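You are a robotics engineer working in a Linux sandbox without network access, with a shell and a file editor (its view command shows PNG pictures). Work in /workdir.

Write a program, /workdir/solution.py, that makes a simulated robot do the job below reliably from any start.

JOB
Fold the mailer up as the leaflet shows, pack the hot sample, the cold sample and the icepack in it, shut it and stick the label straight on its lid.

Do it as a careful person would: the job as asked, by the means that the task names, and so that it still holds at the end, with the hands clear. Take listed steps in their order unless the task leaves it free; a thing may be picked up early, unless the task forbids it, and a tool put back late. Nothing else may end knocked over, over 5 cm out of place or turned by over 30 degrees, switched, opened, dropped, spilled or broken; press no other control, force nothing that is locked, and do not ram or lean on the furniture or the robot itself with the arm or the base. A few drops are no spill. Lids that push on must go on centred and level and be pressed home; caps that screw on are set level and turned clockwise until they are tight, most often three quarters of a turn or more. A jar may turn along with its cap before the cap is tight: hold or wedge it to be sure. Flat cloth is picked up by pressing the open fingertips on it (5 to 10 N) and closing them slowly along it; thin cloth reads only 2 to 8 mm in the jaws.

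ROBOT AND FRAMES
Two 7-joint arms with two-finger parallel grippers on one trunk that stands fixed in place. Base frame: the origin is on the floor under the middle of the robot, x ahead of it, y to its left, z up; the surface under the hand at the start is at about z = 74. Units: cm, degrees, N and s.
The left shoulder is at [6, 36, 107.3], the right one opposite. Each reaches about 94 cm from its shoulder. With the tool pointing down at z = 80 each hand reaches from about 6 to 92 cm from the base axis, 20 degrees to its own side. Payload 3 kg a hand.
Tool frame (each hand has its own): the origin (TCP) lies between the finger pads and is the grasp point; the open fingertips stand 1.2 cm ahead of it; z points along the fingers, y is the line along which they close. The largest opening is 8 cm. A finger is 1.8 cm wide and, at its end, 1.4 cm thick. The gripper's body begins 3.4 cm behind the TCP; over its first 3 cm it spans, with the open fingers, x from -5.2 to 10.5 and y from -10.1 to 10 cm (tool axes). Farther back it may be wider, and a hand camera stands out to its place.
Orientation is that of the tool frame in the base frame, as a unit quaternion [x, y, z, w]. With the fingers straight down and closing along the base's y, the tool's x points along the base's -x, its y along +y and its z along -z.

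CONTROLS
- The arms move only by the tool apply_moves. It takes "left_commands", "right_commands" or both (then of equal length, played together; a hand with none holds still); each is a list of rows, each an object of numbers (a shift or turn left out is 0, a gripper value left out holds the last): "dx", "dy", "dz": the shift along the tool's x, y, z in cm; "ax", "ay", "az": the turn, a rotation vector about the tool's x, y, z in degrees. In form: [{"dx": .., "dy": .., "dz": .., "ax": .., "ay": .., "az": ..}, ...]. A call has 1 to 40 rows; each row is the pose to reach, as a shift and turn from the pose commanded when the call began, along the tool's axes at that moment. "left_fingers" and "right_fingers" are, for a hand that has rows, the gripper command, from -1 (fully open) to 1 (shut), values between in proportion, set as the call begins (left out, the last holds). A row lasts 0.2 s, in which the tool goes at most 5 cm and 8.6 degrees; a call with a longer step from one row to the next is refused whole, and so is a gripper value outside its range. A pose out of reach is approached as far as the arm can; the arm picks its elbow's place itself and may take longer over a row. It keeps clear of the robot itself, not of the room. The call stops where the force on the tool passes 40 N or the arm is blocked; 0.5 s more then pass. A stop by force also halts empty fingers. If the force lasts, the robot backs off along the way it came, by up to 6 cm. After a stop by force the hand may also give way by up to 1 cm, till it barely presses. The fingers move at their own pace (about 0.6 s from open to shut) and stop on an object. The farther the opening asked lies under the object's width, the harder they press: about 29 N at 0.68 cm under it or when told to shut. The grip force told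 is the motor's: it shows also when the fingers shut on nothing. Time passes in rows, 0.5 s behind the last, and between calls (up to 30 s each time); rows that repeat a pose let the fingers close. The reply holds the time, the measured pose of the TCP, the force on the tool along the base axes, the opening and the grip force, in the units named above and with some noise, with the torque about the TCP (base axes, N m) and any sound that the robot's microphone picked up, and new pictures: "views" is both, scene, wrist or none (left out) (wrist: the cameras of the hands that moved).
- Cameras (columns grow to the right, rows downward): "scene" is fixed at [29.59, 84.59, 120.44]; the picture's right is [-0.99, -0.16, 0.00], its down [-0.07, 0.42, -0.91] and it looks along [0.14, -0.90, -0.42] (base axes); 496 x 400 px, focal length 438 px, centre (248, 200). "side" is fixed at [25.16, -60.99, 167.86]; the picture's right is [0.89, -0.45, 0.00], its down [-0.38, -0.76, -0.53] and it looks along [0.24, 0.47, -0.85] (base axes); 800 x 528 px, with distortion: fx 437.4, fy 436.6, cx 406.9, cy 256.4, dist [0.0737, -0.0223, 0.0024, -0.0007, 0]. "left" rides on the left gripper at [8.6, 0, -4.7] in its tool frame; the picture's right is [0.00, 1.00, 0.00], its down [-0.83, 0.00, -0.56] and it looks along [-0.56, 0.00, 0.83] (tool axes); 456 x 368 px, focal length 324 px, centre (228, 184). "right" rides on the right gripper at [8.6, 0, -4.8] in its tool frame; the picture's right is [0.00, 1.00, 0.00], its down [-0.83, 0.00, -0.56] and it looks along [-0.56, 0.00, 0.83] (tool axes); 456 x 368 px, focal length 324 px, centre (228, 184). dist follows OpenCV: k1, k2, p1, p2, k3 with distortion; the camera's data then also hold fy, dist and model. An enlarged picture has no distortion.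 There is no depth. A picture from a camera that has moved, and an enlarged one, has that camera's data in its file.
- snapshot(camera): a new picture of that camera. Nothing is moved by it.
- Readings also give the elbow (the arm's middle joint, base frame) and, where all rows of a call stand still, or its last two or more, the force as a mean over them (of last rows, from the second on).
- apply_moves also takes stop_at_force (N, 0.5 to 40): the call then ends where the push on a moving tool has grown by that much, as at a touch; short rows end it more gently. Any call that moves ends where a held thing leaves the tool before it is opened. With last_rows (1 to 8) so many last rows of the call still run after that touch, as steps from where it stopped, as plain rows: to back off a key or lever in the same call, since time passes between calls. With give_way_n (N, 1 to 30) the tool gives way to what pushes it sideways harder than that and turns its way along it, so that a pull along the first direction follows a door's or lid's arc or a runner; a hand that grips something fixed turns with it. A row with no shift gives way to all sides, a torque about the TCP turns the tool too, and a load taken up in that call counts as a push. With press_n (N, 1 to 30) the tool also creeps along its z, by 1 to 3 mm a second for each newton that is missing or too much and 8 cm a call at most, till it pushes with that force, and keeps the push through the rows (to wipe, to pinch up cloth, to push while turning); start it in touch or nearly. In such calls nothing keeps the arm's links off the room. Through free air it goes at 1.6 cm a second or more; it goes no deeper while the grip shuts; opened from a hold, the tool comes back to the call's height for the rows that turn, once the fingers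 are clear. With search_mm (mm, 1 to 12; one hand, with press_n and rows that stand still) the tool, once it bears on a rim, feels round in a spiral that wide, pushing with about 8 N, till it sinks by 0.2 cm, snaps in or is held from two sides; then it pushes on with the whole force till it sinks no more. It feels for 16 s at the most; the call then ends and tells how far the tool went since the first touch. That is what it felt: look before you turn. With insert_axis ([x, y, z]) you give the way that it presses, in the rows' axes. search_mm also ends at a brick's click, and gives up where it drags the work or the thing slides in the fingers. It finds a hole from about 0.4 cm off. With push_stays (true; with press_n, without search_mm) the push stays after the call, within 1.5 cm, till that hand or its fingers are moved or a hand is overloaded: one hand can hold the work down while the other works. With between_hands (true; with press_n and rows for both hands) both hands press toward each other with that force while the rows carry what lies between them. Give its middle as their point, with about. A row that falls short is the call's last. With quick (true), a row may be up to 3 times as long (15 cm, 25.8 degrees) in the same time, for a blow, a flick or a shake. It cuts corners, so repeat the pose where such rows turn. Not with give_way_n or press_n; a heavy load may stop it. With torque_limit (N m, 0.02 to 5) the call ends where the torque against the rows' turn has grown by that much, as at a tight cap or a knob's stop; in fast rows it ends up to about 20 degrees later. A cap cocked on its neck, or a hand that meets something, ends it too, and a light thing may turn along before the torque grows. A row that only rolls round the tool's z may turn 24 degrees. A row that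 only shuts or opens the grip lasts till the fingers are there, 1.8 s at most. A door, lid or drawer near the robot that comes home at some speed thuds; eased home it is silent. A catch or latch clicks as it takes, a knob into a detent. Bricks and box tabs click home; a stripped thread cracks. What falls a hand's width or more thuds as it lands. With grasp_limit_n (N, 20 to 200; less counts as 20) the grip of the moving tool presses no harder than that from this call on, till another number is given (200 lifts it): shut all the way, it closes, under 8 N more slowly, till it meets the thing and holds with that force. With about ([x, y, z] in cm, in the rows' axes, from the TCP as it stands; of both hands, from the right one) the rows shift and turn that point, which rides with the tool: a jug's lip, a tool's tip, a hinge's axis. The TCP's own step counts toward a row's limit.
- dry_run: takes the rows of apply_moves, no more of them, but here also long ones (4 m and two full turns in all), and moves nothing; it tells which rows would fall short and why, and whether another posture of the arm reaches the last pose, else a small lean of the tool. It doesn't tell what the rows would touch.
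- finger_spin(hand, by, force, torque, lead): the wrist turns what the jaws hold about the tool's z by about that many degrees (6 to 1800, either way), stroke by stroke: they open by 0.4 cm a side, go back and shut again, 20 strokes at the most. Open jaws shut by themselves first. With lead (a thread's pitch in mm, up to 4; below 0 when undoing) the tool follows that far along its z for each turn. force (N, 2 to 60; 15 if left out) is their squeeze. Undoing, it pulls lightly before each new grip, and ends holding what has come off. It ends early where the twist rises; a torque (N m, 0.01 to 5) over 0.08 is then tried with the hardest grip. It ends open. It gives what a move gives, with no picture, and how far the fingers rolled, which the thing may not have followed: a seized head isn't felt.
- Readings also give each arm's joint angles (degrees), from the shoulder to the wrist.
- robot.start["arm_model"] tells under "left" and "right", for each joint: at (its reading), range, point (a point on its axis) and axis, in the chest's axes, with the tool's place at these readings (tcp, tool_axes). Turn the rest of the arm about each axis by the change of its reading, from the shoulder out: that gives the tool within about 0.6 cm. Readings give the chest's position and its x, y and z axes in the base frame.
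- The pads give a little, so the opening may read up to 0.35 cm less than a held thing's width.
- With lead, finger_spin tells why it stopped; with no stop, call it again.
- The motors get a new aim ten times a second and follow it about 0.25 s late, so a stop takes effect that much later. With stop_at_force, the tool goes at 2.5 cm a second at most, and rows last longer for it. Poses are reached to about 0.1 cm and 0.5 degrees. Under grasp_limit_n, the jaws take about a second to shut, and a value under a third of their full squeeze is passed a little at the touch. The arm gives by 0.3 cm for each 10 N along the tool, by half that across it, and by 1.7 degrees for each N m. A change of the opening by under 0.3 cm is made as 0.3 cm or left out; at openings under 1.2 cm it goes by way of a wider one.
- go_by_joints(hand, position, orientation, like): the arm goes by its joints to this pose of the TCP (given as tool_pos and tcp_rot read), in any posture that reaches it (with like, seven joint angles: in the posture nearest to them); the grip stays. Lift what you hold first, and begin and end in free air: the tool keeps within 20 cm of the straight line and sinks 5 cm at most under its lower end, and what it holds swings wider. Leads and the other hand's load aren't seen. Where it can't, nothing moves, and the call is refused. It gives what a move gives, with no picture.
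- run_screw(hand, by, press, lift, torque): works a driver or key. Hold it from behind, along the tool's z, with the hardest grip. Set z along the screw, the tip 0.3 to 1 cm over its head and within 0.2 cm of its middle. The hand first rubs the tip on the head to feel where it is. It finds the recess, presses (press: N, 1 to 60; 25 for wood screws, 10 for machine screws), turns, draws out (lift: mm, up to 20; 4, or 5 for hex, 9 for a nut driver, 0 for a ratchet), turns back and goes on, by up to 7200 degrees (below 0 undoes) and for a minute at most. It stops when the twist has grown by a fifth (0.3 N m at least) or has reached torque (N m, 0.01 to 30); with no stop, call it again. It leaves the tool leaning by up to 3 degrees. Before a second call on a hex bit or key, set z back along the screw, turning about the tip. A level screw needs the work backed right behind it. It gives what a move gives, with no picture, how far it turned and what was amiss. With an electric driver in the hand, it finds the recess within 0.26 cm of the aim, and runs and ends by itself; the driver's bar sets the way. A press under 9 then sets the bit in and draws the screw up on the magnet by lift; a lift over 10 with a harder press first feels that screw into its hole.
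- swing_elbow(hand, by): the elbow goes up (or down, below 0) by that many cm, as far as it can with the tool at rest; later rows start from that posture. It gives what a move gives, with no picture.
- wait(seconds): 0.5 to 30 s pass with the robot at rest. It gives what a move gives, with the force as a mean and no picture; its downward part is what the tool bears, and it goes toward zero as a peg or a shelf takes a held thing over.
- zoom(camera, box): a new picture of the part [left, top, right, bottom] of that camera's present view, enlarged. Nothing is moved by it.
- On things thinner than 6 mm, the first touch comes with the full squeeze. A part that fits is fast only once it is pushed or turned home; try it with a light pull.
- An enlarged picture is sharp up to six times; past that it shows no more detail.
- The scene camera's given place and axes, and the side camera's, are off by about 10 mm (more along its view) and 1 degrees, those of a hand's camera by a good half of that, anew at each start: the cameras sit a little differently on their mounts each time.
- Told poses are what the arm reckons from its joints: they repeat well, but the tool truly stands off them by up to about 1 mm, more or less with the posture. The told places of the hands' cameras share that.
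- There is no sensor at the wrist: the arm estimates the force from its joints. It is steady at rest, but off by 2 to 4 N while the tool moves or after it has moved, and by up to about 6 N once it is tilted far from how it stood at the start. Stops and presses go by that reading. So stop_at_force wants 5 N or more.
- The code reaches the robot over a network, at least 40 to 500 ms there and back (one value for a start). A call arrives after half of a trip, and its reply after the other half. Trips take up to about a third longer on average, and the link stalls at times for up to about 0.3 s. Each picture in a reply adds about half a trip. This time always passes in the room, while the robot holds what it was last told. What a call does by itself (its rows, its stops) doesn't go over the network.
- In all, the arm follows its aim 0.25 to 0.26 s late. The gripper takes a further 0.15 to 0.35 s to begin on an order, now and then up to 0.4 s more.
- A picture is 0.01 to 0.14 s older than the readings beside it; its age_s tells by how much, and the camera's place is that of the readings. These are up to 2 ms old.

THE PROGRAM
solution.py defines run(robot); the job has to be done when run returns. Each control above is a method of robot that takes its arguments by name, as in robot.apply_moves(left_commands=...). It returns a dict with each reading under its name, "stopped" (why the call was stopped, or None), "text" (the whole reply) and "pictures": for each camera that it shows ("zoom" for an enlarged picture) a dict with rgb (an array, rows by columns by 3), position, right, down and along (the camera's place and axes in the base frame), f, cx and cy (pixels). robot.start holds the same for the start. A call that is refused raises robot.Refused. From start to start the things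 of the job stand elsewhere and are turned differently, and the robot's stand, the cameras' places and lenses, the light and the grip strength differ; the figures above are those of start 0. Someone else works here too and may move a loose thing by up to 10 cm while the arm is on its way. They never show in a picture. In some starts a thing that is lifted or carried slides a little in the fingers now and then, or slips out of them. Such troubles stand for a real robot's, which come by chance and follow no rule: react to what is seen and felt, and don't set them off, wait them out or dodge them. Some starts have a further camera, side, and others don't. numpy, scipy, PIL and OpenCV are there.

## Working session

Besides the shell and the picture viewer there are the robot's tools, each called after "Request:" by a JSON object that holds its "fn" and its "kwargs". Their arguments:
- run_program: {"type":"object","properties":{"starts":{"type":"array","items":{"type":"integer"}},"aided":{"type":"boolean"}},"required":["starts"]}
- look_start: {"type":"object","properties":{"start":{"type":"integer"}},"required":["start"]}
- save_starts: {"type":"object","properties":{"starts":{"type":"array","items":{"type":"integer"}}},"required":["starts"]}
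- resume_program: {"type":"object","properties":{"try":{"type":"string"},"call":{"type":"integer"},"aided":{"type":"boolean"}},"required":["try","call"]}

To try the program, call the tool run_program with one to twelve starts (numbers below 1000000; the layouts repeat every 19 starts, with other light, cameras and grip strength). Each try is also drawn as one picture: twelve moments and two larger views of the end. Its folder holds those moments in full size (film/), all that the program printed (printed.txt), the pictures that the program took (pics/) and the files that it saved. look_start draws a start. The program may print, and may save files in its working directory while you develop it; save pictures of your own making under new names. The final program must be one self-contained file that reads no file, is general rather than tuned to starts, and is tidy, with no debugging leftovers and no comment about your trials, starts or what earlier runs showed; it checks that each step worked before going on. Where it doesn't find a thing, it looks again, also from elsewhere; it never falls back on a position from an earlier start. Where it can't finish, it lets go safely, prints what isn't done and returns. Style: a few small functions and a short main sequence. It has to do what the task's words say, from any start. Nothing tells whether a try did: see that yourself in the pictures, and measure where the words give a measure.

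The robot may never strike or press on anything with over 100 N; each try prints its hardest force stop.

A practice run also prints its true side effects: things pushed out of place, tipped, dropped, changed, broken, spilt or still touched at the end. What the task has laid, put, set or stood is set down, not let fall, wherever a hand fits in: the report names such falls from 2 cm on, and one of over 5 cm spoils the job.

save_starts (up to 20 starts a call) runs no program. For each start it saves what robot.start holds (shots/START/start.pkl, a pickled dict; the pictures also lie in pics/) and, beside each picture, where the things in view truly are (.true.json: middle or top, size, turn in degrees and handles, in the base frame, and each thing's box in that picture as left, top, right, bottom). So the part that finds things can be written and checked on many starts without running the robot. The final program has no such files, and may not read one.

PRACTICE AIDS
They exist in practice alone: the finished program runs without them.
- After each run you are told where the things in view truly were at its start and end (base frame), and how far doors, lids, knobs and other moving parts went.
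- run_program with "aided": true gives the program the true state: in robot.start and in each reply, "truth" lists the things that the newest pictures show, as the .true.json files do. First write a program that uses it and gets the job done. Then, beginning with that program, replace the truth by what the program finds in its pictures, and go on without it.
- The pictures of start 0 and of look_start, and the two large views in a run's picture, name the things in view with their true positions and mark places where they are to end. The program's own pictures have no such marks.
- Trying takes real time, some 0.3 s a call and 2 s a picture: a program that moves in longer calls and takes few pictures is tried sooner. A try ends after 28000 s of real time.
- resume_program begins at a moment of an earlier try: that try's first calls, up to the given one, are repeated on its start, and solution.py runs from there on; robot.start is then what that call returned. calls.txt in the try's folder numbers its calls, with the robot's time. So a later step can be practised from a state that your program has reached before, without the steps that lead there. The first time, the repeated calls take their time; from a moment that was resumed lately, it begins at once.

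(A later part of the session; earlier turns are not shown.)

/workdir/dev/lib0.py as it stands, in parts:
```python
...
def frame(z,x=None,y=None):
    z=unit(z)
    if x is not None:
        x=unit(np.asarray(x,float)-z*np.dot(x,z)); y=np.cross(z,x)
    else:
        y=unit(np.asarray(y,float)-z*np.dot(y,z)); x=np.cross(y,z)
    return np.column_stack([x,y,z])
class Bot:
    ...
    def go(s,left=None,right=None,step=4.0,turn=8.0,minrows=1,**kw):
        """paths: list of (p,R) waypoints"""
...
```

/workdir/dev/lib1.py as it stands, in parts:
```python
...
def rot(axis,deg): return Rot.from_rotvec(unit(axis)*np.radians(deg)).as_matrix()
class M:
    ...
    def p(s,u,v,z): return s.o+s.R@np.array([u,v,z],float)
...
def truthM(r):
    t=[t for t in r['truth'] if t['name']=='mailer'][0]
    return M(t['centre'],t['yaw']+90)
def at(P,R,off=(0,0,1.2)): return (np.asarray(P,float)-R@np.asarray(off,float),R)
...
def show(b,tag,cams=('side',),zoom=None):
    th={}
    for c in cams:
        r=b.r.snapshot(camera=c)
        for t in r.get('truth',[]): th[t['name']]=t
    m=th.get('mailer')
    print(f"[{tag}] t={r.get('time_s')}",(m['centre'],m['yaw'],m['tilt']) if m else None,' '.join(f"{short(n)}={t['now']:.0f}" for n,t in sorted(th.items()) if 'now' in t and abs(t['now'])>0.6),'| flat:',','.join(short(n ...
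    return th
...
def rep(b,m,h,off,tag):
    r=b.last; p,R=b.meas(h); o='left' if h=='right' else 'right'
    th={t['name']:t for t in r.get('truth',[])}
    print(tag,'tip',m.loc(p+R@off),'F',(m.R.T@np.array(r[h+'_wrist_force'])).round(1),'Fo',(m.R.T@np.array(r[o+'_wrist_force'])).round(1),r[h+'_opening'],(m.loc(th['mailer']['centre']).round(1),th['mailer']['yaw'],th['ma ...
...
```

Request:
{"fn": "run_program", "kwargs": {"starts": [7], "aided": true}}

```text
start 7: the program ran to its end; ended at 108 s after 35 calls; force stops 0; side effects: sample box is still touched; picture: runs/013_start7/film.png
truly, at the start (base frame, cm): mailer middle [51.4, -0.5, 74.1], turned -23.0 degrees; hot sample middle [43.2, 47.8, 75.2], turned -141.0 degrees; mailer inside top [51.6, -0.2, 74.3], turned -23.0 degrees; cold sample middle [48.2, 42.2, 75.2], turned -138.0 degrees; icepack middle [53.2, 36.6, 75.2], turned -135.0 degrees; label middle [57.3, -32.7, 81.5], turned -103.0 degrees; sample tray middle [48.2, 42.2, 74.4], turned -138.0 degrees; mailer left lid wing middle [47.8, 20.5, 74.1], turned to 0.0 degrees (shut 90.0, open 0.0); mailer tuck flap middle [61.7, 23.9, 74.1], turned to -0.0 degrees (shut 90.0, open 0.0); mailer right outer wall middle [63.9, -5.7, 74.1], turned to -0.0 degrees (shut 90.0, open 0.0); mailer front wall middle [48.0, -8.8, 74.1], turned to 0.0 degrees (shut 90.0, open 0.0); mailer right front ear middle [59.6, -13.6, 74.1], turned to -0.0 degrees (shut 90.0, open 0.0); mailer right wall top middle [67.1, -7.1, 74.1], turned to 0.0 degrees (shut 90.0, open 0.0); mailer back wall middle [55.0, 7.8, 74.1], turned to -0.0 degrees (shut 90.0, open 0.0); mailer right back ear middle [66.5, 2.8, 74.1], turned to 0.0 degrees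 (shut 90.0, open 0.0); mailer right inner wall middle [70.3, -8.4, 74.1], turned to 0.0 degrees (shut 90.0, open 0.0)
truly, at the end (base frame, cm): mailer middle [51.5, -0.5, 74.1], turned -23.0 degrees; hot sample middle [43.2, 47.8, 75.2], turned -141.0 degrees; mailer inside top [51.7, -0.1, 74.3], turned -23.0 degrees; cold sample middle [48.2, 42.2, 75.2], turned -138.0 degrees; icepack middle [53.2, 36.6, 75.2], turned -135.0 degrees; label middle [57.3, -32.7, 81.5], turned -103.0 degrees; mailer front wall middle [48.0, -8.8, 74.2], turned to 1.1 degrees (shut 90.0, open 0.0); mailer back wall middle [55.1, 7.9, 74.1], turned to 0.0 degrees (shut 90.0, open 0.0); mailer left front ear middle [36.4, -3.8, 74.2], turned to -0.0 degrees (shut 90.0, open 0.0); mailer left outer wall middle [39.1, 4.7, 74.1], turned to 0.0 degrees (shut 90.0, open 0.0); mailer right outer wall middle [64.0, -5.7, 74.1], turned to 0.0 degrees (shut 90.0, open 0.0); mailer right front ear middle [59.7, -13.6, 74.2], turned to -0.0 degrees (shut 90.0, open 0.0); mailer left back ear middle [43.4, 12.6, 74.1], turned to 0.0 degrees (shut 90.0, open 0.0); mailer right back ear middle [66.6, 2.8, 74.2], turned to 0.0 degrees (shut 90.0, open 0.0); mailer left wall top middle [35.9, 6.1, 74.2], turned to -0.0 degrees (shut 90.0, open 0.0); mailer right wall top middle [67.2, -7.1, 74.2], turned to -0.0 degrees (shut 90.0, open 0.0)
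truly, parts that move: mailer left lid wing turns from 90 (shut) to 0 (open) degrees: 0 at the start, 0 to 0 on the way, 0 at the end; mailer tuck flap turns from 90 (shut) to 0 (open) degrees: -0 at the start, -0 to -0 on the way, -0 at the end; mailer right outer wall turns from 90 (shut) to 0 (open) degrees: -0 at the start, -0 to -0 on the way, 0 at the end; mailer front wall turns from 90 (shut) to 0 (open) degrees: 0 at the start, 0 to 1.2 on the way, 1.1 at the end; mailer right front ear turns from 90 (shut) to 0 (open) degrees: -0 at the start, -0 to -0 on the way, -0 at the end; mailer right wall top turns from 90 (shut) to 0 (open) degrees: 0 at the start, 0 to 0 on the way, -0 at the end; mailer back wall turns from 90 (shut) to 0 (open) degrees: -0 at the start, -0 to -0 on the way, 0 at the end; mailer right back ear turns from 90 (shut) to 0 (open) degrees: 0 at the start, 0 to 0 on the way, 0 at the end
hold tip [ 0.48 -0.06  0.6 ] F [ 2.   5.2 11.6] Fo [-1.1  1.3  1.1] 7.98 (array([ 0. , -0.1,  0.1]), -23.0, 0)  
touch tip [-13.04   0.01   0.04] F [-0.6  1.2  1. ] Fo [ 2.1  4.9 11.5] 8.0 (array([ 0. , -0.1,  0.1]), -23.0, 0)  
push tip [-12.16  -0.01   0.08] F [-5.5  0.3  1.2] Fo [ 2.3  4.8 11.2] 7.98 (array([ 0. , -0.1,  0.1]), -23.0, 0)  
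10 tip [-11.86   0.04   1.12] F [-0.5  0.5  0.6] Fo [ 2.5  4.  10.9] 8.0 (array([ 0. , -0.1,  0.1]), -23.0, 0) F=1 
20 tip [-11.59  -0.     2.17] F [-0.6 -0.1  0.5] Fo [ 2.4  3.5 10.6] 8.0 (array([ 0. , -0.1,  0.1]), -23.0, 0) F=1 
30 tip [-11.15   0.05   3.05] F [-0.2  0.7  1.1] Fo [ 2.8  3.3 10.8] 8.0 (array([ 0. , -0.1,  0.1]), -23.0, 0) F=1 
60 tip [-8.8   0.02  4.53] F [-0.7  1.  -0.6] Fo [ 3.6  4.8 12.3] 8.0 (array([ 0. , -0.1,  0.1]), -23.0, 0) F=1 
at 60 tip [-8.54  0.06  4.66] F [-0.2  1.7  0.4] Fo [ 2.4  2.8 10.8] 8.0 (array([ 0. , -0.1,  0.1]), -23.0, 0) F=1 
rel 60 tip [-10.91  -0.02   1.86] F [0.6 0.3 0.6] Fo [ 1.8  2.5 10.7] 8.0 (array([ 0. , -0.1,  0.1]), -23.0, 0) F=1 
[later] t=None ([51.5, -0.5, 74.1], -23.0, 0) F=1 | flat: B,Lbe,Lfe,Low,Lwt,Rbe,Rfe,Row,Rwt
at 90 tip [-5.99  0.02  5.25] F [0.8 2.  0.5] Fo [ 2.4  2.5 10.4] 8.0 (array([ 0. , -0.1,  0.1]), -23.0, 0) F=1 
rel 90 tip [-10.88   0.05   1.9 ] F [-1.6 -0.   1.3] Fo [ 1.7  2.4 10.7] 8.0 (array([ 0. , -0.1,  0.1]), -23.0, 0) F=1 
[later] t=None ([51.5, -0.5, 74.1], -23.0, 0) F=1 | flat: B,Lbe,Lfe,Low,Lwt,Rbe,Rfe,Row,Rwt
at 110 tip [-4.21  0.03  4.97] F [-1.4  2.6  0.2] Fo [ 1.8  2.6 11.1] 8.0 (array([ 0. , -0.1,  0.1]), -23.0, 0) F=1 
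rel 110 tip [-10.9    0.02   1.85] F [ 0.4  0.6 -0.6] Fo [ 1.9  2.2 10.8] 8.0 (array([ 0. , -0.1,  0.1]), -23.0, 0) F=1 
[later] t=None ([51.5, -0.5, 74.1], -23.0, 0) F=1 | flat: B,Lbe,Lfe,Low,Lwt,Rbe,Rfe,Row,Rwt
at 130 tip [-2.64  0.03  4.09] F [-0.1  1.3  0.9] Fo [ 1.6  2.  10.8] 8.0 (array([ 0. , -0.1,  0.1]), -23.0, 0) F=1 
rel 130 tip [-10.87   0.07   1.91] F [-0.1  0.3  0.4] Fo [ 0.8  1.  10.7] 8.0 (array([ 0. , -0.1,  0.1]), -23.0, 0) F=1 
[later] t=None ([51.5, -0.5, 74.1], -23.0, 0) F=1 | flat: B,Lbe,Lfe,Low,Lwt,Rbe,Rfe,Row,Rwt
at 150 tip [-1.5   0.08  2.65] F [-1.3  2.1  1.6] Fo [ 0.8  1.3 11.1] 8.0 (array([ 0. , -0.1,  0.1]), -23.0, 0) F=1 
rel 150 tip [-10.91   0.     1.87] F [0.7 1.2 0.9] Fo [-0.1  0.6 10.5] 8.0 (array([ 0. , -0.1,  0.1]), -23.0, 0) F=1 
[later] t=None ([51.5, -0.5, 74.1], -23.0, 0) F=1 | flat: B,Lbe,Lfe,Low,Lwt,Rbe,Rfe,Row,Rwt
```

```bash
cd /workdir; sed -i "s/{t\['now'\]:.0f}\" for n,t in sorted(th.items()) if 'now' in t and abs(t\['now'\])>0.6),\[l/{t['now']:.1f}\" for n,t in sorted(th.items()) if 'now' in t and abs(t['now'])>0.25),[l/" dev/lib1.py; cat dev/lib0.py dev/lib1.py > solution.py; cat >> solution.py <<'E'
def run(robot):
    b=Bot(robot); m=truthM(robot.start)
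    RL=rot(m.v,20)@frame(-Z,x=m.u)
    R0=frame(-Z,x=-m.u)
    b.go(right=[at(m.p(-14,0,15),R0)],right_fingers=-1)
    b.go(left=[at(m.p(4,0,15),RL)],right=[at(m.p(-13.2,0,1),R0)],left_fingers=-1)
    b.go(left=[at(m.p(0.5,0,1.2),RL)])
    b.go(left=[at(m.p(0.5,0,-0.1),RL)]*3,step=0.2); rep(b,m,'left',(0,0,1.2),'hold')
    off=(-0.88,0,1.2)
    P=lambda t:rep(b,m,'right',off,t)
    r=b.go(right=[at(m.p(-13.0,0,0.0),R0,off)]*3,step=0.2); P('touch')
    for u in (-11.9,-11.6):
        b.go(right=[at(m.p(u,0,0.0),R0,off)]*3,step=0.2,views='wrist'); P('push')
    def pt(th,L): return at(m.p(-5.9-L*np.cos(np.radians(th)),0,0.0+L*np.sin(np.radians(th))),rot(m.v,-np.clip((th-20)*0.5,0,40))@R0,off)
    for t in (1,2,3,5,7,10,15,20,30):
        b.go(right=[pt(t,5.7)]*3,step=0.1,views='wrist'); P(t)
E
```

```text
(no output)
```

Request:
{"fn": "run_program", "kwargs": {"starts": [7], "aided": true}}

```text
start 7: the program ran to its end; ended at 31 s after 16 calls; force stops 0; side effects: sample box is still touched; picture: runs/014_start7/film.png
truly, at the start (base frame, cm): mailer middle [51.4, -0.5, 74.1], turned -23.0 degrees; hot sample middle [43.2, 47.8, 75.2], turned -141.0 degrees; mailer inside top [51.6, -0.2, 74.3], turned -23.0 degrees; cold sample middle [48.2, 42.2, 75.2], turned -138.0 degrees; icepack middle [53.2, 36.6, 75.2], turned -135.0 degrees; label middle [57.3, -32.7, 81.5], turned -103.0 degrees; sample tray middle [48.2, 42.2, 74.4], turned -138.0 degrees; mailer left lid wing middle [47.8, 20.5, 74.1], turned to 0.0 degrees (shut 90.0, open 0.0); mailer tuck flap middle [61.7, 23.9, 74.1], turned to -0.0 degrees (shut 90.0, open 0.0); mailer right outer wall middle [63.9, -5.7, 74.1], turned to -0.0 degrees (shut 90.0, open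 0.0); mailer front wall middle [48.0, -8.8, 74.1], turned to 0.0 degrees (shut 90.0, open 0.0); mailer right front ear middle [59.6, -13.6, 74.1], turned to -0.0 degrees (shut 90.0, open 0.0); mailer right wall top middle [67.1, -7.1, 74.1], turned to 0.0 degrees (shut 90.0, open 0.0); mailer back wall middle [55.0, 7.8, 74.1], turned to -0.0 degrees (shut 90.0, open 0.0); mailer right back ear middle [66.5, 2.8, 74.1], turned to 0.0 degrees (shut 90.0, open 0.0); mailer right inner wall middle [70.3, -8.4, 74.1], turned to 0.0 degrees (shut 90.0, open 0.0)
truly, at the end (base frame, cm): mailer middle [51.6, -0.4, 74.1], turned -23.0 degrees; hot sample middle [43.2, 47.8, 75.2], turned -141.0 degrees; mailer inside top [51.8, 0.0, 74.3], turned -23.0 degrees; cold sample middle [48.2, 42.2, 75.2], turned -138.0 degrees; icepack middle [53.2, 36.6, 75.2], turned -135.0 degrees; label middle [57.3, -32.7, 81.5], turned -103.0 degrees; mailer front wall middle [48.1, -8.7, 74.1], turned to 0.0 degrees (shut 90.0, open 0.0); mailer back wall middle [55.2, 8.0, 74.1], turned to 0.0 degrees (shut 90.0, open 0.0); mailer left front ear middle [36.6, -3.7, 74.2], turned to 0.0 degrees (shut 90.0, open 0.0); mailer left outer wall middle [39.2, 4.9, 74.2], turned to 0.0 degrees (shut 90.0, open 0.0); mailer right outer wall middle [64.1, -5.6, 74.1], turned to 0.0 degrees (shut 90.0, open 0.0); mailer right front ear middle [59.8, -13.5, 74.2], turned to 0.0 degrees (shut 90.0, open 0.0); mailer left back ear middle [43.5, 12.8, 74.2], turned to 0.0 degrees (shut 90.0, open 0.0); mailer right back ear middle [66.7, 3.0, 74.2], turned to 0.0 degrees (shut 90.0, open 0.0); mailer left wall top middle [36.0, 6.2, 74.2], turned to -0.0 degrees (shut 90.0, open 0.0); mailer right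 wall top middle [67.3, -7.0, 74.2], turned to -0.0 degrees (shut 90.0, open 0.0)
truly, parts that move: mailer left lid wing turns from 90 (shut) to 0 (open) degrees: 0 at the start, 0 to 0 on the way, 0 at the end; mailer tuck flap turns from 90 (shut) to 0 (open) degrees: -0 at the start, -0 to -0 on the way, -0 at the end; mailer right outer wall turns from 90 (shut) to 0 (open) degrees: -0 at the start, -0 to -0 on the way, 0 at the end; mailer front wall turns from 90 (shut) to 0 (open) degrees: 0 at the start, 0 to 10.2 on the way, 0 at the end; mailer right front ear turns from 90 (shut) to 0 (open) degrees: -0 at the start, -0 to -0 on the way, 0 at the end; mailer right wall top turns from 90 (shut) to 0 (open) degrees: 0 at the start, 0 to 0 on the way, -0 at the end; mailer back wall turns from 90 (shut) to 0 (open) degrees: -0 at the start, -0 to -0 on the way, 0 at the end; mailer right back ear turns from 90 (shut) to 0 (open) degrees: 0 at the start, 0 to 0 on the way, 0 at the end
hold tip [ 0.47 -0.03  0.58] F [ 2.6  6.5 16.7] Fo [-1.1  0.4  1.5] 7.98 (array([ 0. , -0.1,  0.1]), -23.0, 0)  
touch tip [-13.06   0.05   0.04] F [-0.4  0.8  1. ] Fo [ 2.4  6.3 16.6] 8.0 (array([ 0. , -0.1,  0.1]), -23.0, 0)  
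push tip [-12.15   0.01  -0.  ] F [-6.3  1.9  1.4] Fo [ 2.6  5.4 16. ] 8.0 (array([ 0. , -0.1,  0.1]), -23.0, 0)  
push tip [-12.06  -0.03  -0.01] F [-10.7   0.2   2.3] Fo [ 4.1  4.4 14.8] 7.98 (array([ 0.2, -0.1,  0.1]), -23.0, 0)  
1 tip [-12.01  -0.03  -0.01] F [-9.6 -0.7  0.4] Fo [ 4.8  3.2 14.7] 7.98 (array([ 0.2, -0.1,  0.1]), -23.0, 0)  
2 tip [-12.    -0.02   0.08] F [-8.8 -2.4 -0.5] Fo [ 4.9  3.4 14.6] 7.98 (array([ 0.2, -0.1,  0.1]), -23.0, 0) F=1.0 
3 tip [-12.01  -0.     0.23] F [-7.7 -0.6 -1.4] Fo [ 4.8  3.  14.3] 7.98 (array([ 0.2, -0.1,  0.1]), -23.0, 0) F=2.0 
5 tip [-12.     0.01   0.38] F [-7.5 -0.5 -1.4] Fo [ 4.9  3.1 14.5] 7.98 (array([ 0.2, -0.1,  0.1]), -23.0, 0) F=3.3 
7 tip [-11.96   0.02   0.58] F [-8.8 -1.2 -1.6] Fo [ 5.1  3.5 14.6] 7.98 (array([ 0.2, -0.1,  0.1]), -23.0, 0) F=5.0 
10 tip [-11.91  -0.01   0.95] F [-8.   0.3 -1.2] Fo [ 5.3  2.9 14.3] 8.0 (array([ 0.2, -0.1,  0.1]), -23.0, 0) F=7.8 
15 tip [-11.84   0.02   1.31] F [-9.9  0.3 -1.4] Fo [ 5.8  2.8 14.3] 8.0 (array([ 0.2, -0.1,  0.1]), -23.0, 0) F=10.2 
20 tip [-11.34   0.06   1.96] F [-0.2  1.2 -0.6] Fo [ 5.5  2.7 14.3] 8.0 (array([ 0.2, -0.1,  0.1]), -23.0, 0)  
30 tip [-10.9    0.04   2.87] F [-0.6  1.4  0.2] Fo [ 5.4  2.5 14.2] 8.0 (array([ 0.2, -0.1,  0.1]), -23.0, 0)
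```

```bash
cd /workdir; cat dev/lib0.py dev/lib1.py > solution.py; cat >> solution.py <<'E'
def run(robot):
    b=Bot(robot); m=truthM(robot.start)
    RL=rot(m.v,20)@frame(-Z,x=m.u)
    R0=frame(-Z,x=-m.u)
    b.go(right=[at(m.p(-14,0,15),R0)],right_fingers=-1)
    b.go(left=[at(m.p(4,0,15),RL)],right=[at(m.p(-13.2,0,1),R0)],left_fingers=-1)
    b.go(left=[at(m.p(0.5,0,1.2),RL)])
    b.go(left=[at(m.p(0.5,0,-0.1),RL)]*3,step=0.2); rep(b,m,'left',(0,0,1.2),'hold')
    off=(-0.88,0,1.0)
    P=lambda t:rep(b,m,'right',off,t)
    r=b.go(right=[at(m.p(-13.0,0,0.2),R0,off)]*3,step=0.2); P('touch')
    for u in (-11.7,):
        b.go(right=[at(m.p(u,0,0.2),R0,off)]*3,step=0.2,views='wrist'); P('push')
    def pt(th,L): return at(m.p(-5.9-L*np.cos(np.radians(th)),0,0.2+L*np.sin(np.radians(th))),rot(m.v,-min(th*3.5,22+0.5*th,45))@R0,off)
    for t in (3,6,10,15,20,30):
        b.go(right=[pt(t,5.8-t*0.01)]*2,step=0.15,turn=3,views='wrist'); P(t)
    b.go(right=[pt(t,5.5-(t-30)*0.015) for t in range(34,62,4)]); P(60)
    for top in (60,90,110,130,150):
        b.go(right=[pt(t,5.0) for t in range(60,top+1,5)],views='wrist'); P(f'at {top}')
        b.go(right=[pt(t,5.0) for t in range(top,15,-10)],views='wrist'); P(f'rel {top}')
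        r=robot.wait(seconds=10); show(b,'later',('right',))
        b.go(right=[pt(t,5.0) for t in range(20,60,10)])
E
```

```text
(no output)
```

Request:
{"fn": "run_program", "kwargs": {"starts": [7], "aided": true}}

```text
start 7: the program ran to its end; ended at 114 s after 38 calls; force stops 1, the hardest at 40 N; side effects: sample box is still touched; picture: runs/015_start7/film.png
truly, at the start (base frame, cm): mailer middle [51.4, -0.5, 74.1], turned -23.0 degrees; hot sample middle [43.2, 47.8, 75.2], turned -141.0 degrees; mailer inside top [51.6, -0.2, 74.3], turned -23.0 degrees; cold sample middle [48.2, 42.2, 75.2], turned -138.0 degrees; icepack middle [53.2, 36.6, 75.2], turned -135.0 degrees; label middle [57.3, -32.7, 81.5], turned -103.0 degrees; sample tray middle [48.2, 42.2, 74.4], turned -138.0 degrees; mailer left lid wing middle [47.8, 20.5, 74.1], turned to 0.0 degrees (shut 90.0, open 0.0); mailer tuck flap middle [61.7, 23.9, 74.1], turned to -0.0 degrees (shut 90.0, open 0.0); mailer right outer wall middle [63.9, -5.7, 74.1], turned to -0.0 degrees (shut 90.0, open 0.0); mailer front wall middle [48.0, -8.8, 74.1], turned to 0.0 degrees (shut 90.0, open 0.0); mailer right front ear middle [59.6, -13.6, 74.1], turned to -0.0 degrees (shut 90.0, open 0.0); mailer right wall top middle [67.1, -7.1, 74.1], turned to 0.0 degrees (shut 90.0, open 0.0); mailer back wall middle [55.0, 7.8, 74.1], turned to -0.0 degrees (shut 90.0, open 0.0); mailer right back ear middle [66.5, 2.8, 74.1], turned to 0.0 degrees (shut 90.0, open 0.0); mailer right inner wall middle [70.3, -8.4, 74.1], turned to 0.0 degrees (shut 90.0, open 0.0)
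truly, at the end (base frame, cm): mailer middle [51.7, -0.4, 74.1], turned -23.0 degrees; hot sample middle [43.2, 47.8, 75.2], turned -141.0 degrees; mailer inside top [51.9, 0.0, 74.3], turned -23.0 degrees; cold sample middle [48.2, 42.2, 75.2], turned -138.0 degrees; icepack middle [53.2, 36.6, 75.2], turned -135.0 degrees; label middle [57.3, -32.7, 81.5], turned -103.0 degrees; mailer front wall middle [48.2, -8.7, 74.2], turned to 0.4 degrees (shut 90.0, open 0.0); mailer back wall middle [55.2, 8.0, 74.1], turned to -0.0 degrees (shut 90.0, open 0.0); mailer left front ear middle [36.7, -3.8, 74.2], turned to -0.0 degrees (shut 90.0, open 0.0); mailer left outer wall middle [39.3, 4.8, 74.2], turned to 0.0 degrees (shut 90.0, open 0.0); mailer right outer wall middle [64.2, -5.6, 74.2], turned to 0.0 degrees (shut 90.0, open 0.0); mailer right front ear middle [59.9, -13.5, 74.2], turned to -0.0 degrees (shut 90.0, open 0.0); mailer left back ear middle [43.6, 12.7, 74.2], turned to 0.0 degrees (shut 90.0, open 0.0); mailer right back ear middle [66.8, 2.9, 74.2], turned to 0.0 degrees (shut 90.0, open 0.0); mailer left wall top middle [36.1, 6.2, 74.2], turned to -0.0 degrees (shut 90.0, open 0.0); mailer right wall top middle [67.4, -7.0, 74.2], turned to -0.0 degrees (shut 90.0, open 0.0)
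truly, parts that move: mailer left lid wing turns from 90 (shut) to 0 (open) degrees: 0 at the start, 0 to 0 on the way, 0 at the end; mailer tuck flap turns from 90 (shut) to 0 (open) degrees: -0 at the start, -0 to -0 on the way, -0 at the end; mailer right outer wall turns from 90 (shut) to 0 (open) degrees: -0 at the start, -0 to -0 on the way, 0 at the end; mailer front wall turns from 90 (shut) to 0 (open) degrees: 0 at the start, 0 to 3.8 on the way, 0.4 at the end; mailer right front ear turns from 90 (shut) to 0 (open) degrees: -0 at the start, -0 to -0 on the way, -0 at the end; mailer right wall top turns from 90 (shut) to 0 (open) degrees: 0 at the start, 0 to 0 on the way, -0 at the end; mailer back wall turns from 90 (shut) to 0 (open) degrees: -0 at the start, -0 to -0 on the way, -0 at the end; mailer right back ear turns from 90 (shut) to 0 (open) degrees: 0 at the start, 0 to 0 on the way, 0 at the end
  0.82] F [-7.5  0.3  0.5] Fo [ 5.9  4.7 15. ] 7.98 (array([ 0.3, -0.2,  0.1]), -23.0, 0) F=3.8 
10 tip [-11.57  -0.01   1.23] F [ 0.   1.5 -0.5] Fo [ 5.5  3.9 14. ] 8.0 (array([ 0.3, -0.2,  0.1]), -23.0, 0) F=0.4 
15 tip [-11.4    0.02   1.69] F [-0.2  1.9  0.1] Fo [ 6.2  4.  14.5] 8.0 (array([ 0.3, -0.2,  0.1]), -23.0, 0) F=0.4 
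20 tip [-11.18  -0.01   2.13] F [0.  2.3 1. ] Fo [ 5.3  2.8 13. ] 8.0 (array([ 0.3, -0.2,  0.1]), -23.0, 0) F=0.4 
30 tip [-10.7    0.05   3.01] F [-0.2  1.  -0.3] Fo [ 6.2  3.7 14.1] 8.0 (array([ 0.3, -0.2,  0.1]), -23.0, 0) F=0.4 
60 tip [-8.65  0.04  4.55] F [-0.9  2.9 -0.1] Fo [ 4.7  3.  14. ] 8.0 (array([ 0.3, -0.2,  0.1]), -23.0, 0) F=0.4 
at 60 tip [-8.48 -0.    4.56] F [-0.4  3.   0.4] Fo [ 4.8  2.9 13.7] 8.0 (array([ 0.3, -0.2,  0.1]), -23.0, 0) F=0.4 
rel 60 tip [-10.7    0.01   1.99] F [-0.5  2.5 -0.3] Fo [ 3.8  2.6 13.6] 8.0 (array([ 0.3, -0.2,  0.1]), -23.0, 0) F=0.4 
[later] t=None ([51.7, -0.3, 74.1], -23.0, 0)  | flat: B,F,Lbe,Lfe,Low,Lwt,Rbe,Rfe,Row,Rwt
at 90 tip [-6.01  0.06  5.25] F [-1.5  3.8  0.4] Fo [ 4.1  2.8 14.2] 8.0 (array([ 0.3, -0.2,  0.1]), -23.0, 0) F=0.4 
rel 90 tip [-10.7   -0.05   1.98] F [0.1 2.9 1. ] Fo [ 3.5  2.5 13.7] 8.0 (array([ 0.3, -0.2,  0.1]), -23.0, 0) F=0.4 
[later] t=None ([51.7, -0.3, 74.1], -23.0, 0)  | flat: B,F,Lbe,Lfe,Low,Lwt,Rbe,Rfe,Row,Rwt
at 110 tip [-4.26  0.    4.97] F [-0.6  1.7  0.9] Fo [ 3.7  2.5 14.1] 8.0 (array([ 0.3, -0.2,  0.1]), -23.0, 0) F=0.4 
rel 110 tip [-10.68   0.02   1.91] F [-1.7  2.2  1.4] Fo [ 2.9  1.3 12.4] 8.0 (array([ 0.3, -0.2,  0.1]), -23.0, 0) F=0.4 
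[later] t=None ([51.7, -0.4, 74.1], -23.0, 0)  | flat: B,F,Lbe,Lfe,Low,Lwt,Rbe,Rfe,Row,Rwt
at 130 tip [-2.71  0.03  4.04] F [ 0.2  2.3 -0.3] Fo [ 3.3  2.3 13.9] 8.0 (array([ 0.2, -0.2,  0.1]), -23.0, 0) F=0.4 
rel 130 tip [-10.73  -0.     1.91] F [0.5 2.2 0.2] Fo [ 2.3  1.1 13. ] 8.0 (array([ 0.2, -0.2,  0.1]), -23.0, 0) F=0.4 
[later] t=None ([51.7, -0.4, 74.1], -23.0, 0)  | flat: B,F,Lbe,Lfe,Low,Lwt,Rbe,Rfe,Row,Rwt
STOPPED stopped in row 19 (right hand): the force on the tool passed its limit at 40 N (the readings are from after the stop); the commanded pose is now the measured one
at 150 tip [-1.83 -0.06  3.08] F [0.8 1.3 2.5] Fo [1.6 1.6 1.4] 8.0 (array([ 0.2, -0.2,  0.1]), -23.0, 0) F=0.4 
rel 150 tip [-10.53   0.02   1.89] F [-0.5  2.3  0.7] Fo [ 0.7  0.4 -0.4] 8.0 (array([ 0.2, -0.2,  0.1]), -23.0, 0) F=0.4 
[later] t=None ([51.7, -0.4, 74.1], -23.0, 0)  | flat: B,F,Lbe,Lfe,Low,Lwt,lid,Rbe,Rfe,Row
```

```bash
cd /workdir; cat dev/lib0.py dev/lib1.py > solution.py; cat >> solution.py <<'E'
def run(robot):
    b=Bot(robot); m=truthM(robot.start)
    RL=rot(m.v,15)@frame(-Z,x=m.u)
    R0=frame(-Z,x=m.v)
    sy=np.sign(R0[:,1]@-m.u); off=(0,4*sy,1.0)
    def tilt(a): return rot(m.v,a)@R0
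    b.go(right=[at(m.p(-13,-4,12),R0,off)],right_fingers=-1)
    b.go(left=[at(m.p(19,-4,15),RL)],right=[at(m.p(-13,-4,1.2),tilt(-3),off)],left_fingers=-1)
    b.go(left=[at(m.p(19,-4,1.2),RL)])
    b.go(left=[at(m.p(19,-4,0.0),RL)]*3,step=0.2); rep(b,m,'left',(0,0,1.2),'hold')
    P=lambda t:rep(b,m,'right',off,t)
    r=b.go(right=[at(m.p(-13.0,-4,0.25),tilt(-3),off)]*3,step=0.2); P('touch')
    b.go(right=[at(m.p(-11.75,-4,0.25),tilt(-3),off)]*3,step=0.2,views='wrist'); P('push')
    def pt(th,L):
        z=0.25+L*np.sin(np.radians(th))
        a=np.degrees(np.arcsin((z-0.25-0.4)/9.4))
        return at(m.p(-5.9-L*np.cos(np.radians(th)),-4,z),tilt(a),off)
    for t in (3,6,10,15,20,30,40,50):
        b.go(right=[pt(t,5.85)]*2,step=0.15,turn=3,views='wrist'); P(t)
    b.go(right=[at(m.p(-13.0,-4,5),tilt(30),off)],views='wrist'); P('rel')
    r=robot.wait(seconds=10); show(b,'later',('right',))
E
```

```text
(no output)
```

Request:
{"fn": "run_program", "kwargs": {"starts": [7], "aided": true}}

```text
start 7: the program ran to its end; ended at 37 s after 17 calls; force stops 0; side effects: sample box is still touched; sample box lid is still touched; sample box right dust is still touched; picture: runs/016_start7/film.png
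truly, at the start (base frame, cm): mailer middle [51.4, -0.5, 74.1], turned -23.0 degrees; hot sample middle [43.2, 47.8, 75.2], turned -141.0 degrees; mailer inside top [51.6, -0.2, 74.3], turned -23.0 degrees; cold sample middle [48.2, 42.2, 75.2], turned -138.0 degrees; icepack middle [53.2, 36.6, 75.2], turned -135.0 degrees; label middle [57.3, -32.7, 81.5], turned -103.0 degrees; sample tray middle [48.2, 42.2, 74.4], turned -138.0 degrees; mailer left lid wing middle [47.8, 20.5, 74.1], turned to 0.0 degrees (shut 90.0, open 0.0); mailer tuck flap middle [61.7, 23.9, 74.1], turned to -0.0 degrees (shut 90.0, open 0.0); mailer right outer wall middle [63.9, -5.7, 74.1], turned to -0.0 degrees (shut 90.0, open 0.0); mailer front wall middle [48.0, -8.8, 74.1], turned to 0.0 degrees (shut 90.0, open 0.0); mailer right front ear middle [59.6, -13.6, 74.1], turned to -0.0 degrees (shut 90.0, open 0.0); mailer right wall top middle [67.1, -7.1, 74.1], turned to 0.0 degrees (shut 90.0, open 0.0); mailer back wall middle [55.0, 7.8, 74.1], turned to -0.0 degrees (shut 90.0, open 0.0); mailer right back ear middle [66.5, 2.8, 74.1], turned to 0.0 degrees (shut 90.0, open 0.0); mailer right inner wall middle [70.3, -8.4, 74.1], turned to 0.0 degrees (shut 90.0, open 0.0)
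truly, at the end (base frame, cm): mailer middle [51.6, -0.5, 74.2], turned -23.0 degrees; hot sample middle [43.2, 47.8, 75.2], turned -141.0 degrees; mailer inside top [51.7, -0.1, 74.3], turned -23.0 degrees; cold sample middle [48.2, 42.2, 75.2], turned -138.0 degrees; icepack middle [53.2, 36.6, 75.2], turned -135.0 degrees; label middle [57.3, -32.7, 81.5], turned -103.0 degrees; mailer lid middle [58.5, 16.1, 74.1], turned to 0.0 degrees (shut 90.0, open 0.0); mailer front wall middle [48.1, -8.8, 74.2], turned to 1.1 degrees (shut 90.0, open 0.0); mailer right lid wing middle [69.2, 11.7, 74.2], turned to 0.1 degrees (shut 90.0, open 0.0); mailer tuck flap middle [61.9, 23.9, 74.2], turned to 0.1 degrees (shut 90.0, open 0.0); mailer right front ear middle [59.7, -13.6, 74.2], turned to 0.0 degrees (shut 90.0, open 0.0); mailer back wall middle [55.1, 7.9, 74.1], turned to -0.0 degrees (shut 90.0, open 0.0); mailer right back ear middle [66.7, 2.9, 74.2], turned to 0.0 degrees (shut 90.0, open 0.0); mailer right outer wall middle [64.0, -5.7, 74.2], turned to 0.0 degrees (shut 90.0, open 0.0); mailer left lid wing middle [47.9, 20.6, 74.2], turned to 0.1 degrees (shut 90.0, open 0.0); mailer right wall top middle [67.2, -7.1, 74.2], turned to -0.0 degrees (shut 90.0, open 0.0)
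truly, parts that move: mailer left lid wing turns from 90 (shut) to 0 (open) degrees: 0 at the start, 0 to 0.1 on the way, 0.1 at the end; mailer tuck flap turns from 90 (shut) to 0 (open) degrees: -0 at the start, -0 to 0.1 on the way, 0.1 at the end; mailer right outer wall turns from 90 (shut) to 0 (open) degrees: -0 at the start, -0 to -0 on the way, 0 at the end; mailer front wall turns from 90 (shut) to 0 (open) degrees: 0 at the start, 0 to 2.3 on the way, 1.1 at the end; mailer right front ear turns from 90 (shut) to 0 (open) degrees: -0 at the start, -0 to -0 on the way, 0 at the end; mailer right wall top turns from 90 (shut) to 0 (open) degrees: 0 at the start, 0 to 0 on the way, -0 at the end; mailer back wall turns from 90 (shut) to 0 (open) degrees: -0 at the start, -0 to 0.8 on the way, -0 at the end; mailer right back ear turns from 90 (shut) to 0 (open) degrees: 0 at the start, 0 to 0 on the way, 0 at the end
hold tip [18.97 -4.06  0.51] F [0.5 5.7 9.2] Fo [-1.8  1.9 -0.8] 7.98 (array([ 0. , -0.1,  0.2]), -23.0, 0)  
touch tip [-13.08  -3.96   0.31] F [-0.9  1.4  1.1] Fo [0.6 5.4 9.2] 8.0 (array([ 0. , -0.1,  0.2]), -23.0, 0)  
push tip [-12.03  -4.     0.28] F [-6.2  0.7  2. ] Fo [2.7 2.7 8.1] 8.0 (array([ 0.2, -0.1,  0.2]), -23.0, 0)  
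3 tip [-11.98  -3.99   0.52] F [-4.7  2.3  0.4] Fo [3.6 2.2 7.7] 8.0 (array([ 0.2, -0.1,  0.2]), -23.0, 0) F=1.2 
6 tip [-11.96  -4.     0.85] F [-4.4  0.3 -0.1] Fo [3.5 2.2 8. ] 8.0 (array([ 0.2, -0.1,  0.2]), -23.0, 1) B=0.8 F=2.3 
10 tip [-11.73  -3.95   1.26] F [0.7 0.9 0.3] Fo [3.6 2.5 8.2] 8.0 (array([ 0.2, -0.1,  0.2]), -23.0, 0) F=1.1 
15 tip [-11.6   -3.94   1.83] F [0.5 0.8 0.3] Fo [3.4 2.3 7.9] 8.0 (array([ 0.2, -0.1,  0.2]), -23.0, 0) F=1.1 
20 tip [-11.43  -3.99   2.26] F [-0.9  0.3  0. ] Fo [3.4 2.4 8. ] 8.0 (array([ 0.2, -0.1,  0.2]), -23.0, 0) F=1.1 
30 tip [-11.06  -4.03   3.18] F [-0.3  0.1  0.2] Fo [3.4 2.2 8.1] 8.0 (array([ 0.2, -0.1,  0.2]), -23.0, 0) F=1.1 
40 tip [-10.49  -3.96   4.01] F [-1.2  0.9  0.3] Fo [3.4 2.1 7.7] 8.0 (array([ 0.2, -0.1,  0.2]), -23.0, 0) F=1.1 
50 tip [-9.71 -3.97  4.68] F [-0.7  0.4  0.2] Fo [3.5 2.2 8. ] 8.0 (array([ 0.2, -0.1,  0.2]), -23.0, 0) F=1.1 
rel tip [-12.99  -3.97   5.1 ] F [0.6 0.8 3.1] Fo [3.4 2.1 7.5] 8.0 (array([ 0.1, -0.2,  0.2]), -23.0, 0) F=1.1 
[later] t=None ([51.6, -0.5, 74.2], -23.0, 0) F=1 | flat: B,Lwing,lid,Rbe,Rfe,Rwing,Row,Rwt,tuck
```

```bash
cd /workdir; cat dev/lib0.py dev/lib1.py > solution.py; cat >> solution.py <<'E'
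def run(robot):
    b=Bot(robot); m=truthM(robot.start)
    RL=rot(m.v,20)@frame(-Z,x=m.u)
    R0=frame(-Z,x=m.v)
    R0=frame(-Z,x=-m.v)
    sy=np.sign(R0[:,1]@-m.u); off=(0,4*sy,1.0)
    def tilt(a): return rot(m.v,-a)@R0
    V=-3
    b.go(right=[at(m.p(-13,V,12),rot(Z,-60)@R0,off),at(m.p(-13,V,12),R0,off)],right_fingers=-1)
    b.go(left=[at(m.p(20,V,15),RL)],right=[at(m.p(-13,V,1.2),tilt(3),off)],left_fingers=-1)
    b.go(left=[at(m.p(20,V,1.2),RL)])
    b.go(left=[at(m.p(20,V,-0.05),RL)]*3,step=0.2); rep(b,m,'left',(0,0,1.2),'hold')
    P=lambda t:rep(b,m,'right',off,t)
    r=b.go(right=[at(m.p(-13.0,V,0.2),tilt(3),off)]*3,step=0.2); P('touch')
    b.go(right=[at(m.p(-11.7,V,0.2),tilt(3),off)]*2,step=0.2,views='wrist'); P('push')
    for z,a,du in ((0.7,8,0.02),(1.5,22,0.08),(2.5,40,0.25),(3.5,55,0.55)):
        b.go(right=[at(m.p(-11.7+du,V,z),tilt(a),off)],step=0.2,turn=3,views='wrist'); P(z)
    b.go(right=[at(m.p(-9.8,V,2.9),tilt(55),off)],step=0.3,views='wrist'); P('under')
    show(b,'',('side',))
    b.go(left=[at(m.p(20,V,3),RL),at(m.p(1.5,0,3),RL)]); show(b,'free')
    b.go(left=[at(m.p(1.5,0,0.1),RL)]*2,step=0.3); show(b,'held')
    def pt(th,L): return at(m.p(-5.5-L*np.cos(np.radians(th)),V,0.2+L*np.sin(np.radians(th))),tilt(55),off)
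    for top in (45,60,90):
        b.go(right=[pt(t,5.2) for t in range(35,top+1,5)],views='wrist'); P(f'at {top}')
        b.go(right=[pt(t,5.2) for t in range(top,20,-10)]+[pt(20,5.2)],views='wrist'); P(f'rel {top}')
E
```

```text
(no output)
```

Request:
{"fn": "run_program", "kwargs": {"starts": [7], "aided": true}}

```text
start 7: the program ran to its end; ended at 43 s after 22 calls; force stops 0; side effects: sample box is still touched; picture: runs/017_start7/film.png
truly, at the start (base frame, cm): mailer middle [51.4, -0.5, 74.1], turned -23.0 degrees; hot sample middle [43.2, 47.8, 75.2], turned -141.0 degrees; mailer inside top [51.6, -0.2, 74.3], turned -23.0 degrees; cold sample middle [48.2, 42.2, 75.2], turned -138.0 degrees; icepack middle [53.2, 36.6, 75.2], turned -135.0 degrees; label middle [57.3, -32.7, 81.5], turned -103.0 degrees; sample tray middle [48.2, 42.2, 74.4], turned -138.0 degrees; mailer left lid wing middle [47.8, 20.5, 74.1], turned to 0.0 degrees (shut 90.0, open 0.0); mailer tuck flap middle [61.7, 23.9, 74.1], turned to -0.0 degrees (shut 90.0, open 0.0); mailer right outer wall middle [63.9, -5.7, 74.1], turned to -0.0 degrees (shut 90.0, open 0.0); mailer front wall middle [48.0, -8.8, 74.1], turned to 0.0 degrees (shut 90.0, open 0.0); mailer right front ear middle [59.6, -13.6, 74.1], turned to -0.0 degrees (shut 90.0, open 0.0); mailer right wall top middle [67.1, -7.1, 74.1], turned to 0.0 degrees (shut 90.0, open 0.0); mailer back wall middle [55.0, 7.8, 74.1], turned to -0.0 degrees (shut 90.0, open 0.0); mailer right back ear middle [66.5, 2.8, 74.1], turned to 0.0 degrees (shut 90.0, open 0.0); mailer right inner wall middle [70.3, -8.4, 74.1], turned to 0.0 degrees (shut 90.0, open 0.0)
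truly, at the end (base frame, cm): mailer middle [51.6, -0.4, 74.1], turned -23.0 degrees; hot sample middle [43.2, 47.8, 75.2], turned -141.0 degrees; mailer inside top [51.8, 0.0, 74.3], turned -23.0 degrees; cold sample middle [48.2, 42.2, 75.2], turned -138.0 degrees; icepack middle [53.2, 36.6, 75.2], turned -135.0 degrees; label middle [57.3, -32.7, 81.5], turned -103.0 degrees; mailer front wall middle [48.1, -8.7, 74.2], turned to 0.6 degrees (shut 90.0, open 0.0); mailer back wall middle [55.1, 8.0, 74.1], turned to 0.0 degrees (shut 90.0, open 0.0); mailer right front ear middle [59.8, -13.5, 74.2], turned to -0.0 degrees (shut 90.0, open 0.0); mailer left outer wall middle [39.2, 4.9, 74.2], turned to 0.0 degrees (shut 90.0, open 0.0); mailer right outer wall middle [64.1, -5.6, 74.2], turned to 0.0 degrees (shut 90.0, open 0.0); mailer left back ear middle [43.5, 12.8, 74.2], turned to 0.0 degrees (shut 90.0, open 0.0); mailer right back ear middle [66.7, 3.0, 74.2], turned to 0.0 degrees (shut 90.0, open 0.0); mailer lid middle [58.6, 16.2, 74.2], turned to 0.0 degrees (shut 90.0, open 0.0); mailer left front ear middle [36.5, -3.7, 74.2], turned to -0.0 degrees (shut 90.0, open 0.0); mailer left wall top middle [36.0, 6.2, 74.2], turned to 0.0 degrees (shut 90.0, open 0.0)
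truly, parts that move: mailer left lid wing turns from 90 (shut) to 0 (open) degrees: 0 at the start, 0 to 0 on the way, 0 at the end; mailer tuck flap turns from 90 (shut) to 0 (open) degrees: -0 at the start, -0 to 0.1 on the way, 0.1 at the end; mailer right outer wall turns from 90 (shut) to 0 (open) degrees: -0 at the start, -0 to -0 on the way, 0 at the end; mailer front wall turns from 90 (shut) to 0 (open) degrees: 0 at the start, 0 to 0.6 on the way, 0.6 at the end; mailer right front ear turns from 90 (shut) to 0 (open) degrees: -0 at the start, -0 to -0 on the way, -0 at the end; mailer right wall top turns from 90 (shut) to 0 (open) degrees: 0 at the start, 0 to 0 on the way, 0 at the end; mailer back wall turns from 90 (shut) to 0 (open) degrees: -0 at the start, -0.2 to 1.8 on the way, 0 at the end; mailer right back ear turns from 90 (shut) to 0 (open) degrees: 0 at the start, 0 to 0 on the way, 0 at the end
hold tip [19.97 -3.06  0.59] F [ 0.4  4.9 12.5] Fo [0.5 0.8 0.8] 8.0 (array([ 0. , -0.1,  0.2]), -23.0, 0)  
touch tip [-13.07  -2.98   0.28] F [0.8 0.9 1.8] Fo [ 0.5  4.5 12.4] 8.0 (array([ 0. , -0.1,  0.2]), -23.0, 0)  
push tip [-12.05  -3.01   0.25] F [-6.9 -0.9  1.8] Fo [ 2.   2.3 11.9] 8.0 (array([ 0.1, -0.2,  0.2]), -23.0, 0)  
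0.7 tip [-11.96  -3.01   0.73] F [-5.6 -0.1 -0.6] Fo [ 3.6  1.  11.3] 8.0 (array([ 0.2, -0.1,  0.3]), -23.0, 1) B=0.7 lid=0.6 
1.5 tip [-11.93  -3.02   1.58] F [-5.7 -0.  -0.8] Fo [ 4.6  1.  10.8] 8.0 (array([ 0.3, -0.1,  0.7]), -23.0, 4) B=1.8 lid=1.7 
2.5 tip [-11.48  -3.     2.6 ] F [-1.   3.4 -0.3] Fo [ 5.4  0.9 11.2] 8.0 (array([ 0.3, -0.1,  0.2]), -23.0, 0) F=0.6 
3.5 tip [-11.2   -2.96   3.53] F [-0.9  3.2 -0.3] Fo [ 6.1  1.1 10.8] 8.0 (array([ 0.3, -0.1,  0.2]), -23.0, 0) F=0.6 
under tip [-9.85 -2.9   2.91] F [-0.6  2.9 -0.2] Fo [ 4.5  0.3 10.5] 8.0 (array([ 0.3, -0.1,  0.2]), -23.0, 0) F=0.6 
[] t=None ([51.6, -0.3, 74.2], -23.0, 0)  | flat: B,F,Lfe,Lwing,lid,Rbe,Rfe,Rwing,Row,tuck
[free] t=None ([51.6, -0.3, 74.2], -23.0, 0)  | flat: B,F,Lbe,Lfe,Low,Lwt,lid,Rbe,Rfe,Row
[held] t=None ([51.6, -0.3, 74.1], -23.0, 0)  | flat: B,F,Lbe,Lfe,Low,Lwt,lid,Rbe,Rfe,Row
at 45 tip [-9.24 -2.93  3.95] F [-1.3  2.9  0.4] Fo [-0.4  4.7 10.7] 8.0 (array([ 0.3, -0.1,  0.1]), -23.0, 0) F=0.6 
rel 45 tip [-10.45  -3.01   1.97] F [-0.6  2.   1.3] Fo [ 0.1  4.9 10.8] 8.0 (array([ 0.3, -0.1,  0.1]), -23.0, 0) F=0.6 
at 60 tip [-8.14 -3.02  4.76] F [-1.6  1.5 -0.1] Fo [-0.4  4.6 10.6] 8.0 (array([ 0.3, -0.1,  0.1]), -23.0, 0) F=0.6 
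rel 60 tip [-10.48  -3.     1.95] F [-0.4  2.7  0.5] Fo [-0.   4.9 10.8] 8.0 (array([ 0.3, -0.1,  0.1]), -23.0, 0) F=0.6 
at 90 tip [-5.55 -2.93  5.41] F [-1.8  2.4  0.3] Fo [-0.2  4.5 10.7] 8.0 (array([ 0.3, -0.1,  0.1]), -23.0, 0) F=0.6 
rel 90 tip [-10.49  -2.97   1.99] F [-1.1  3.  -1. ] Fo [ 0.3  4.6 10.8] 8.0 (array([ 0.2, -0.1,  0.1]), -23.0, 0) F=0.6
```

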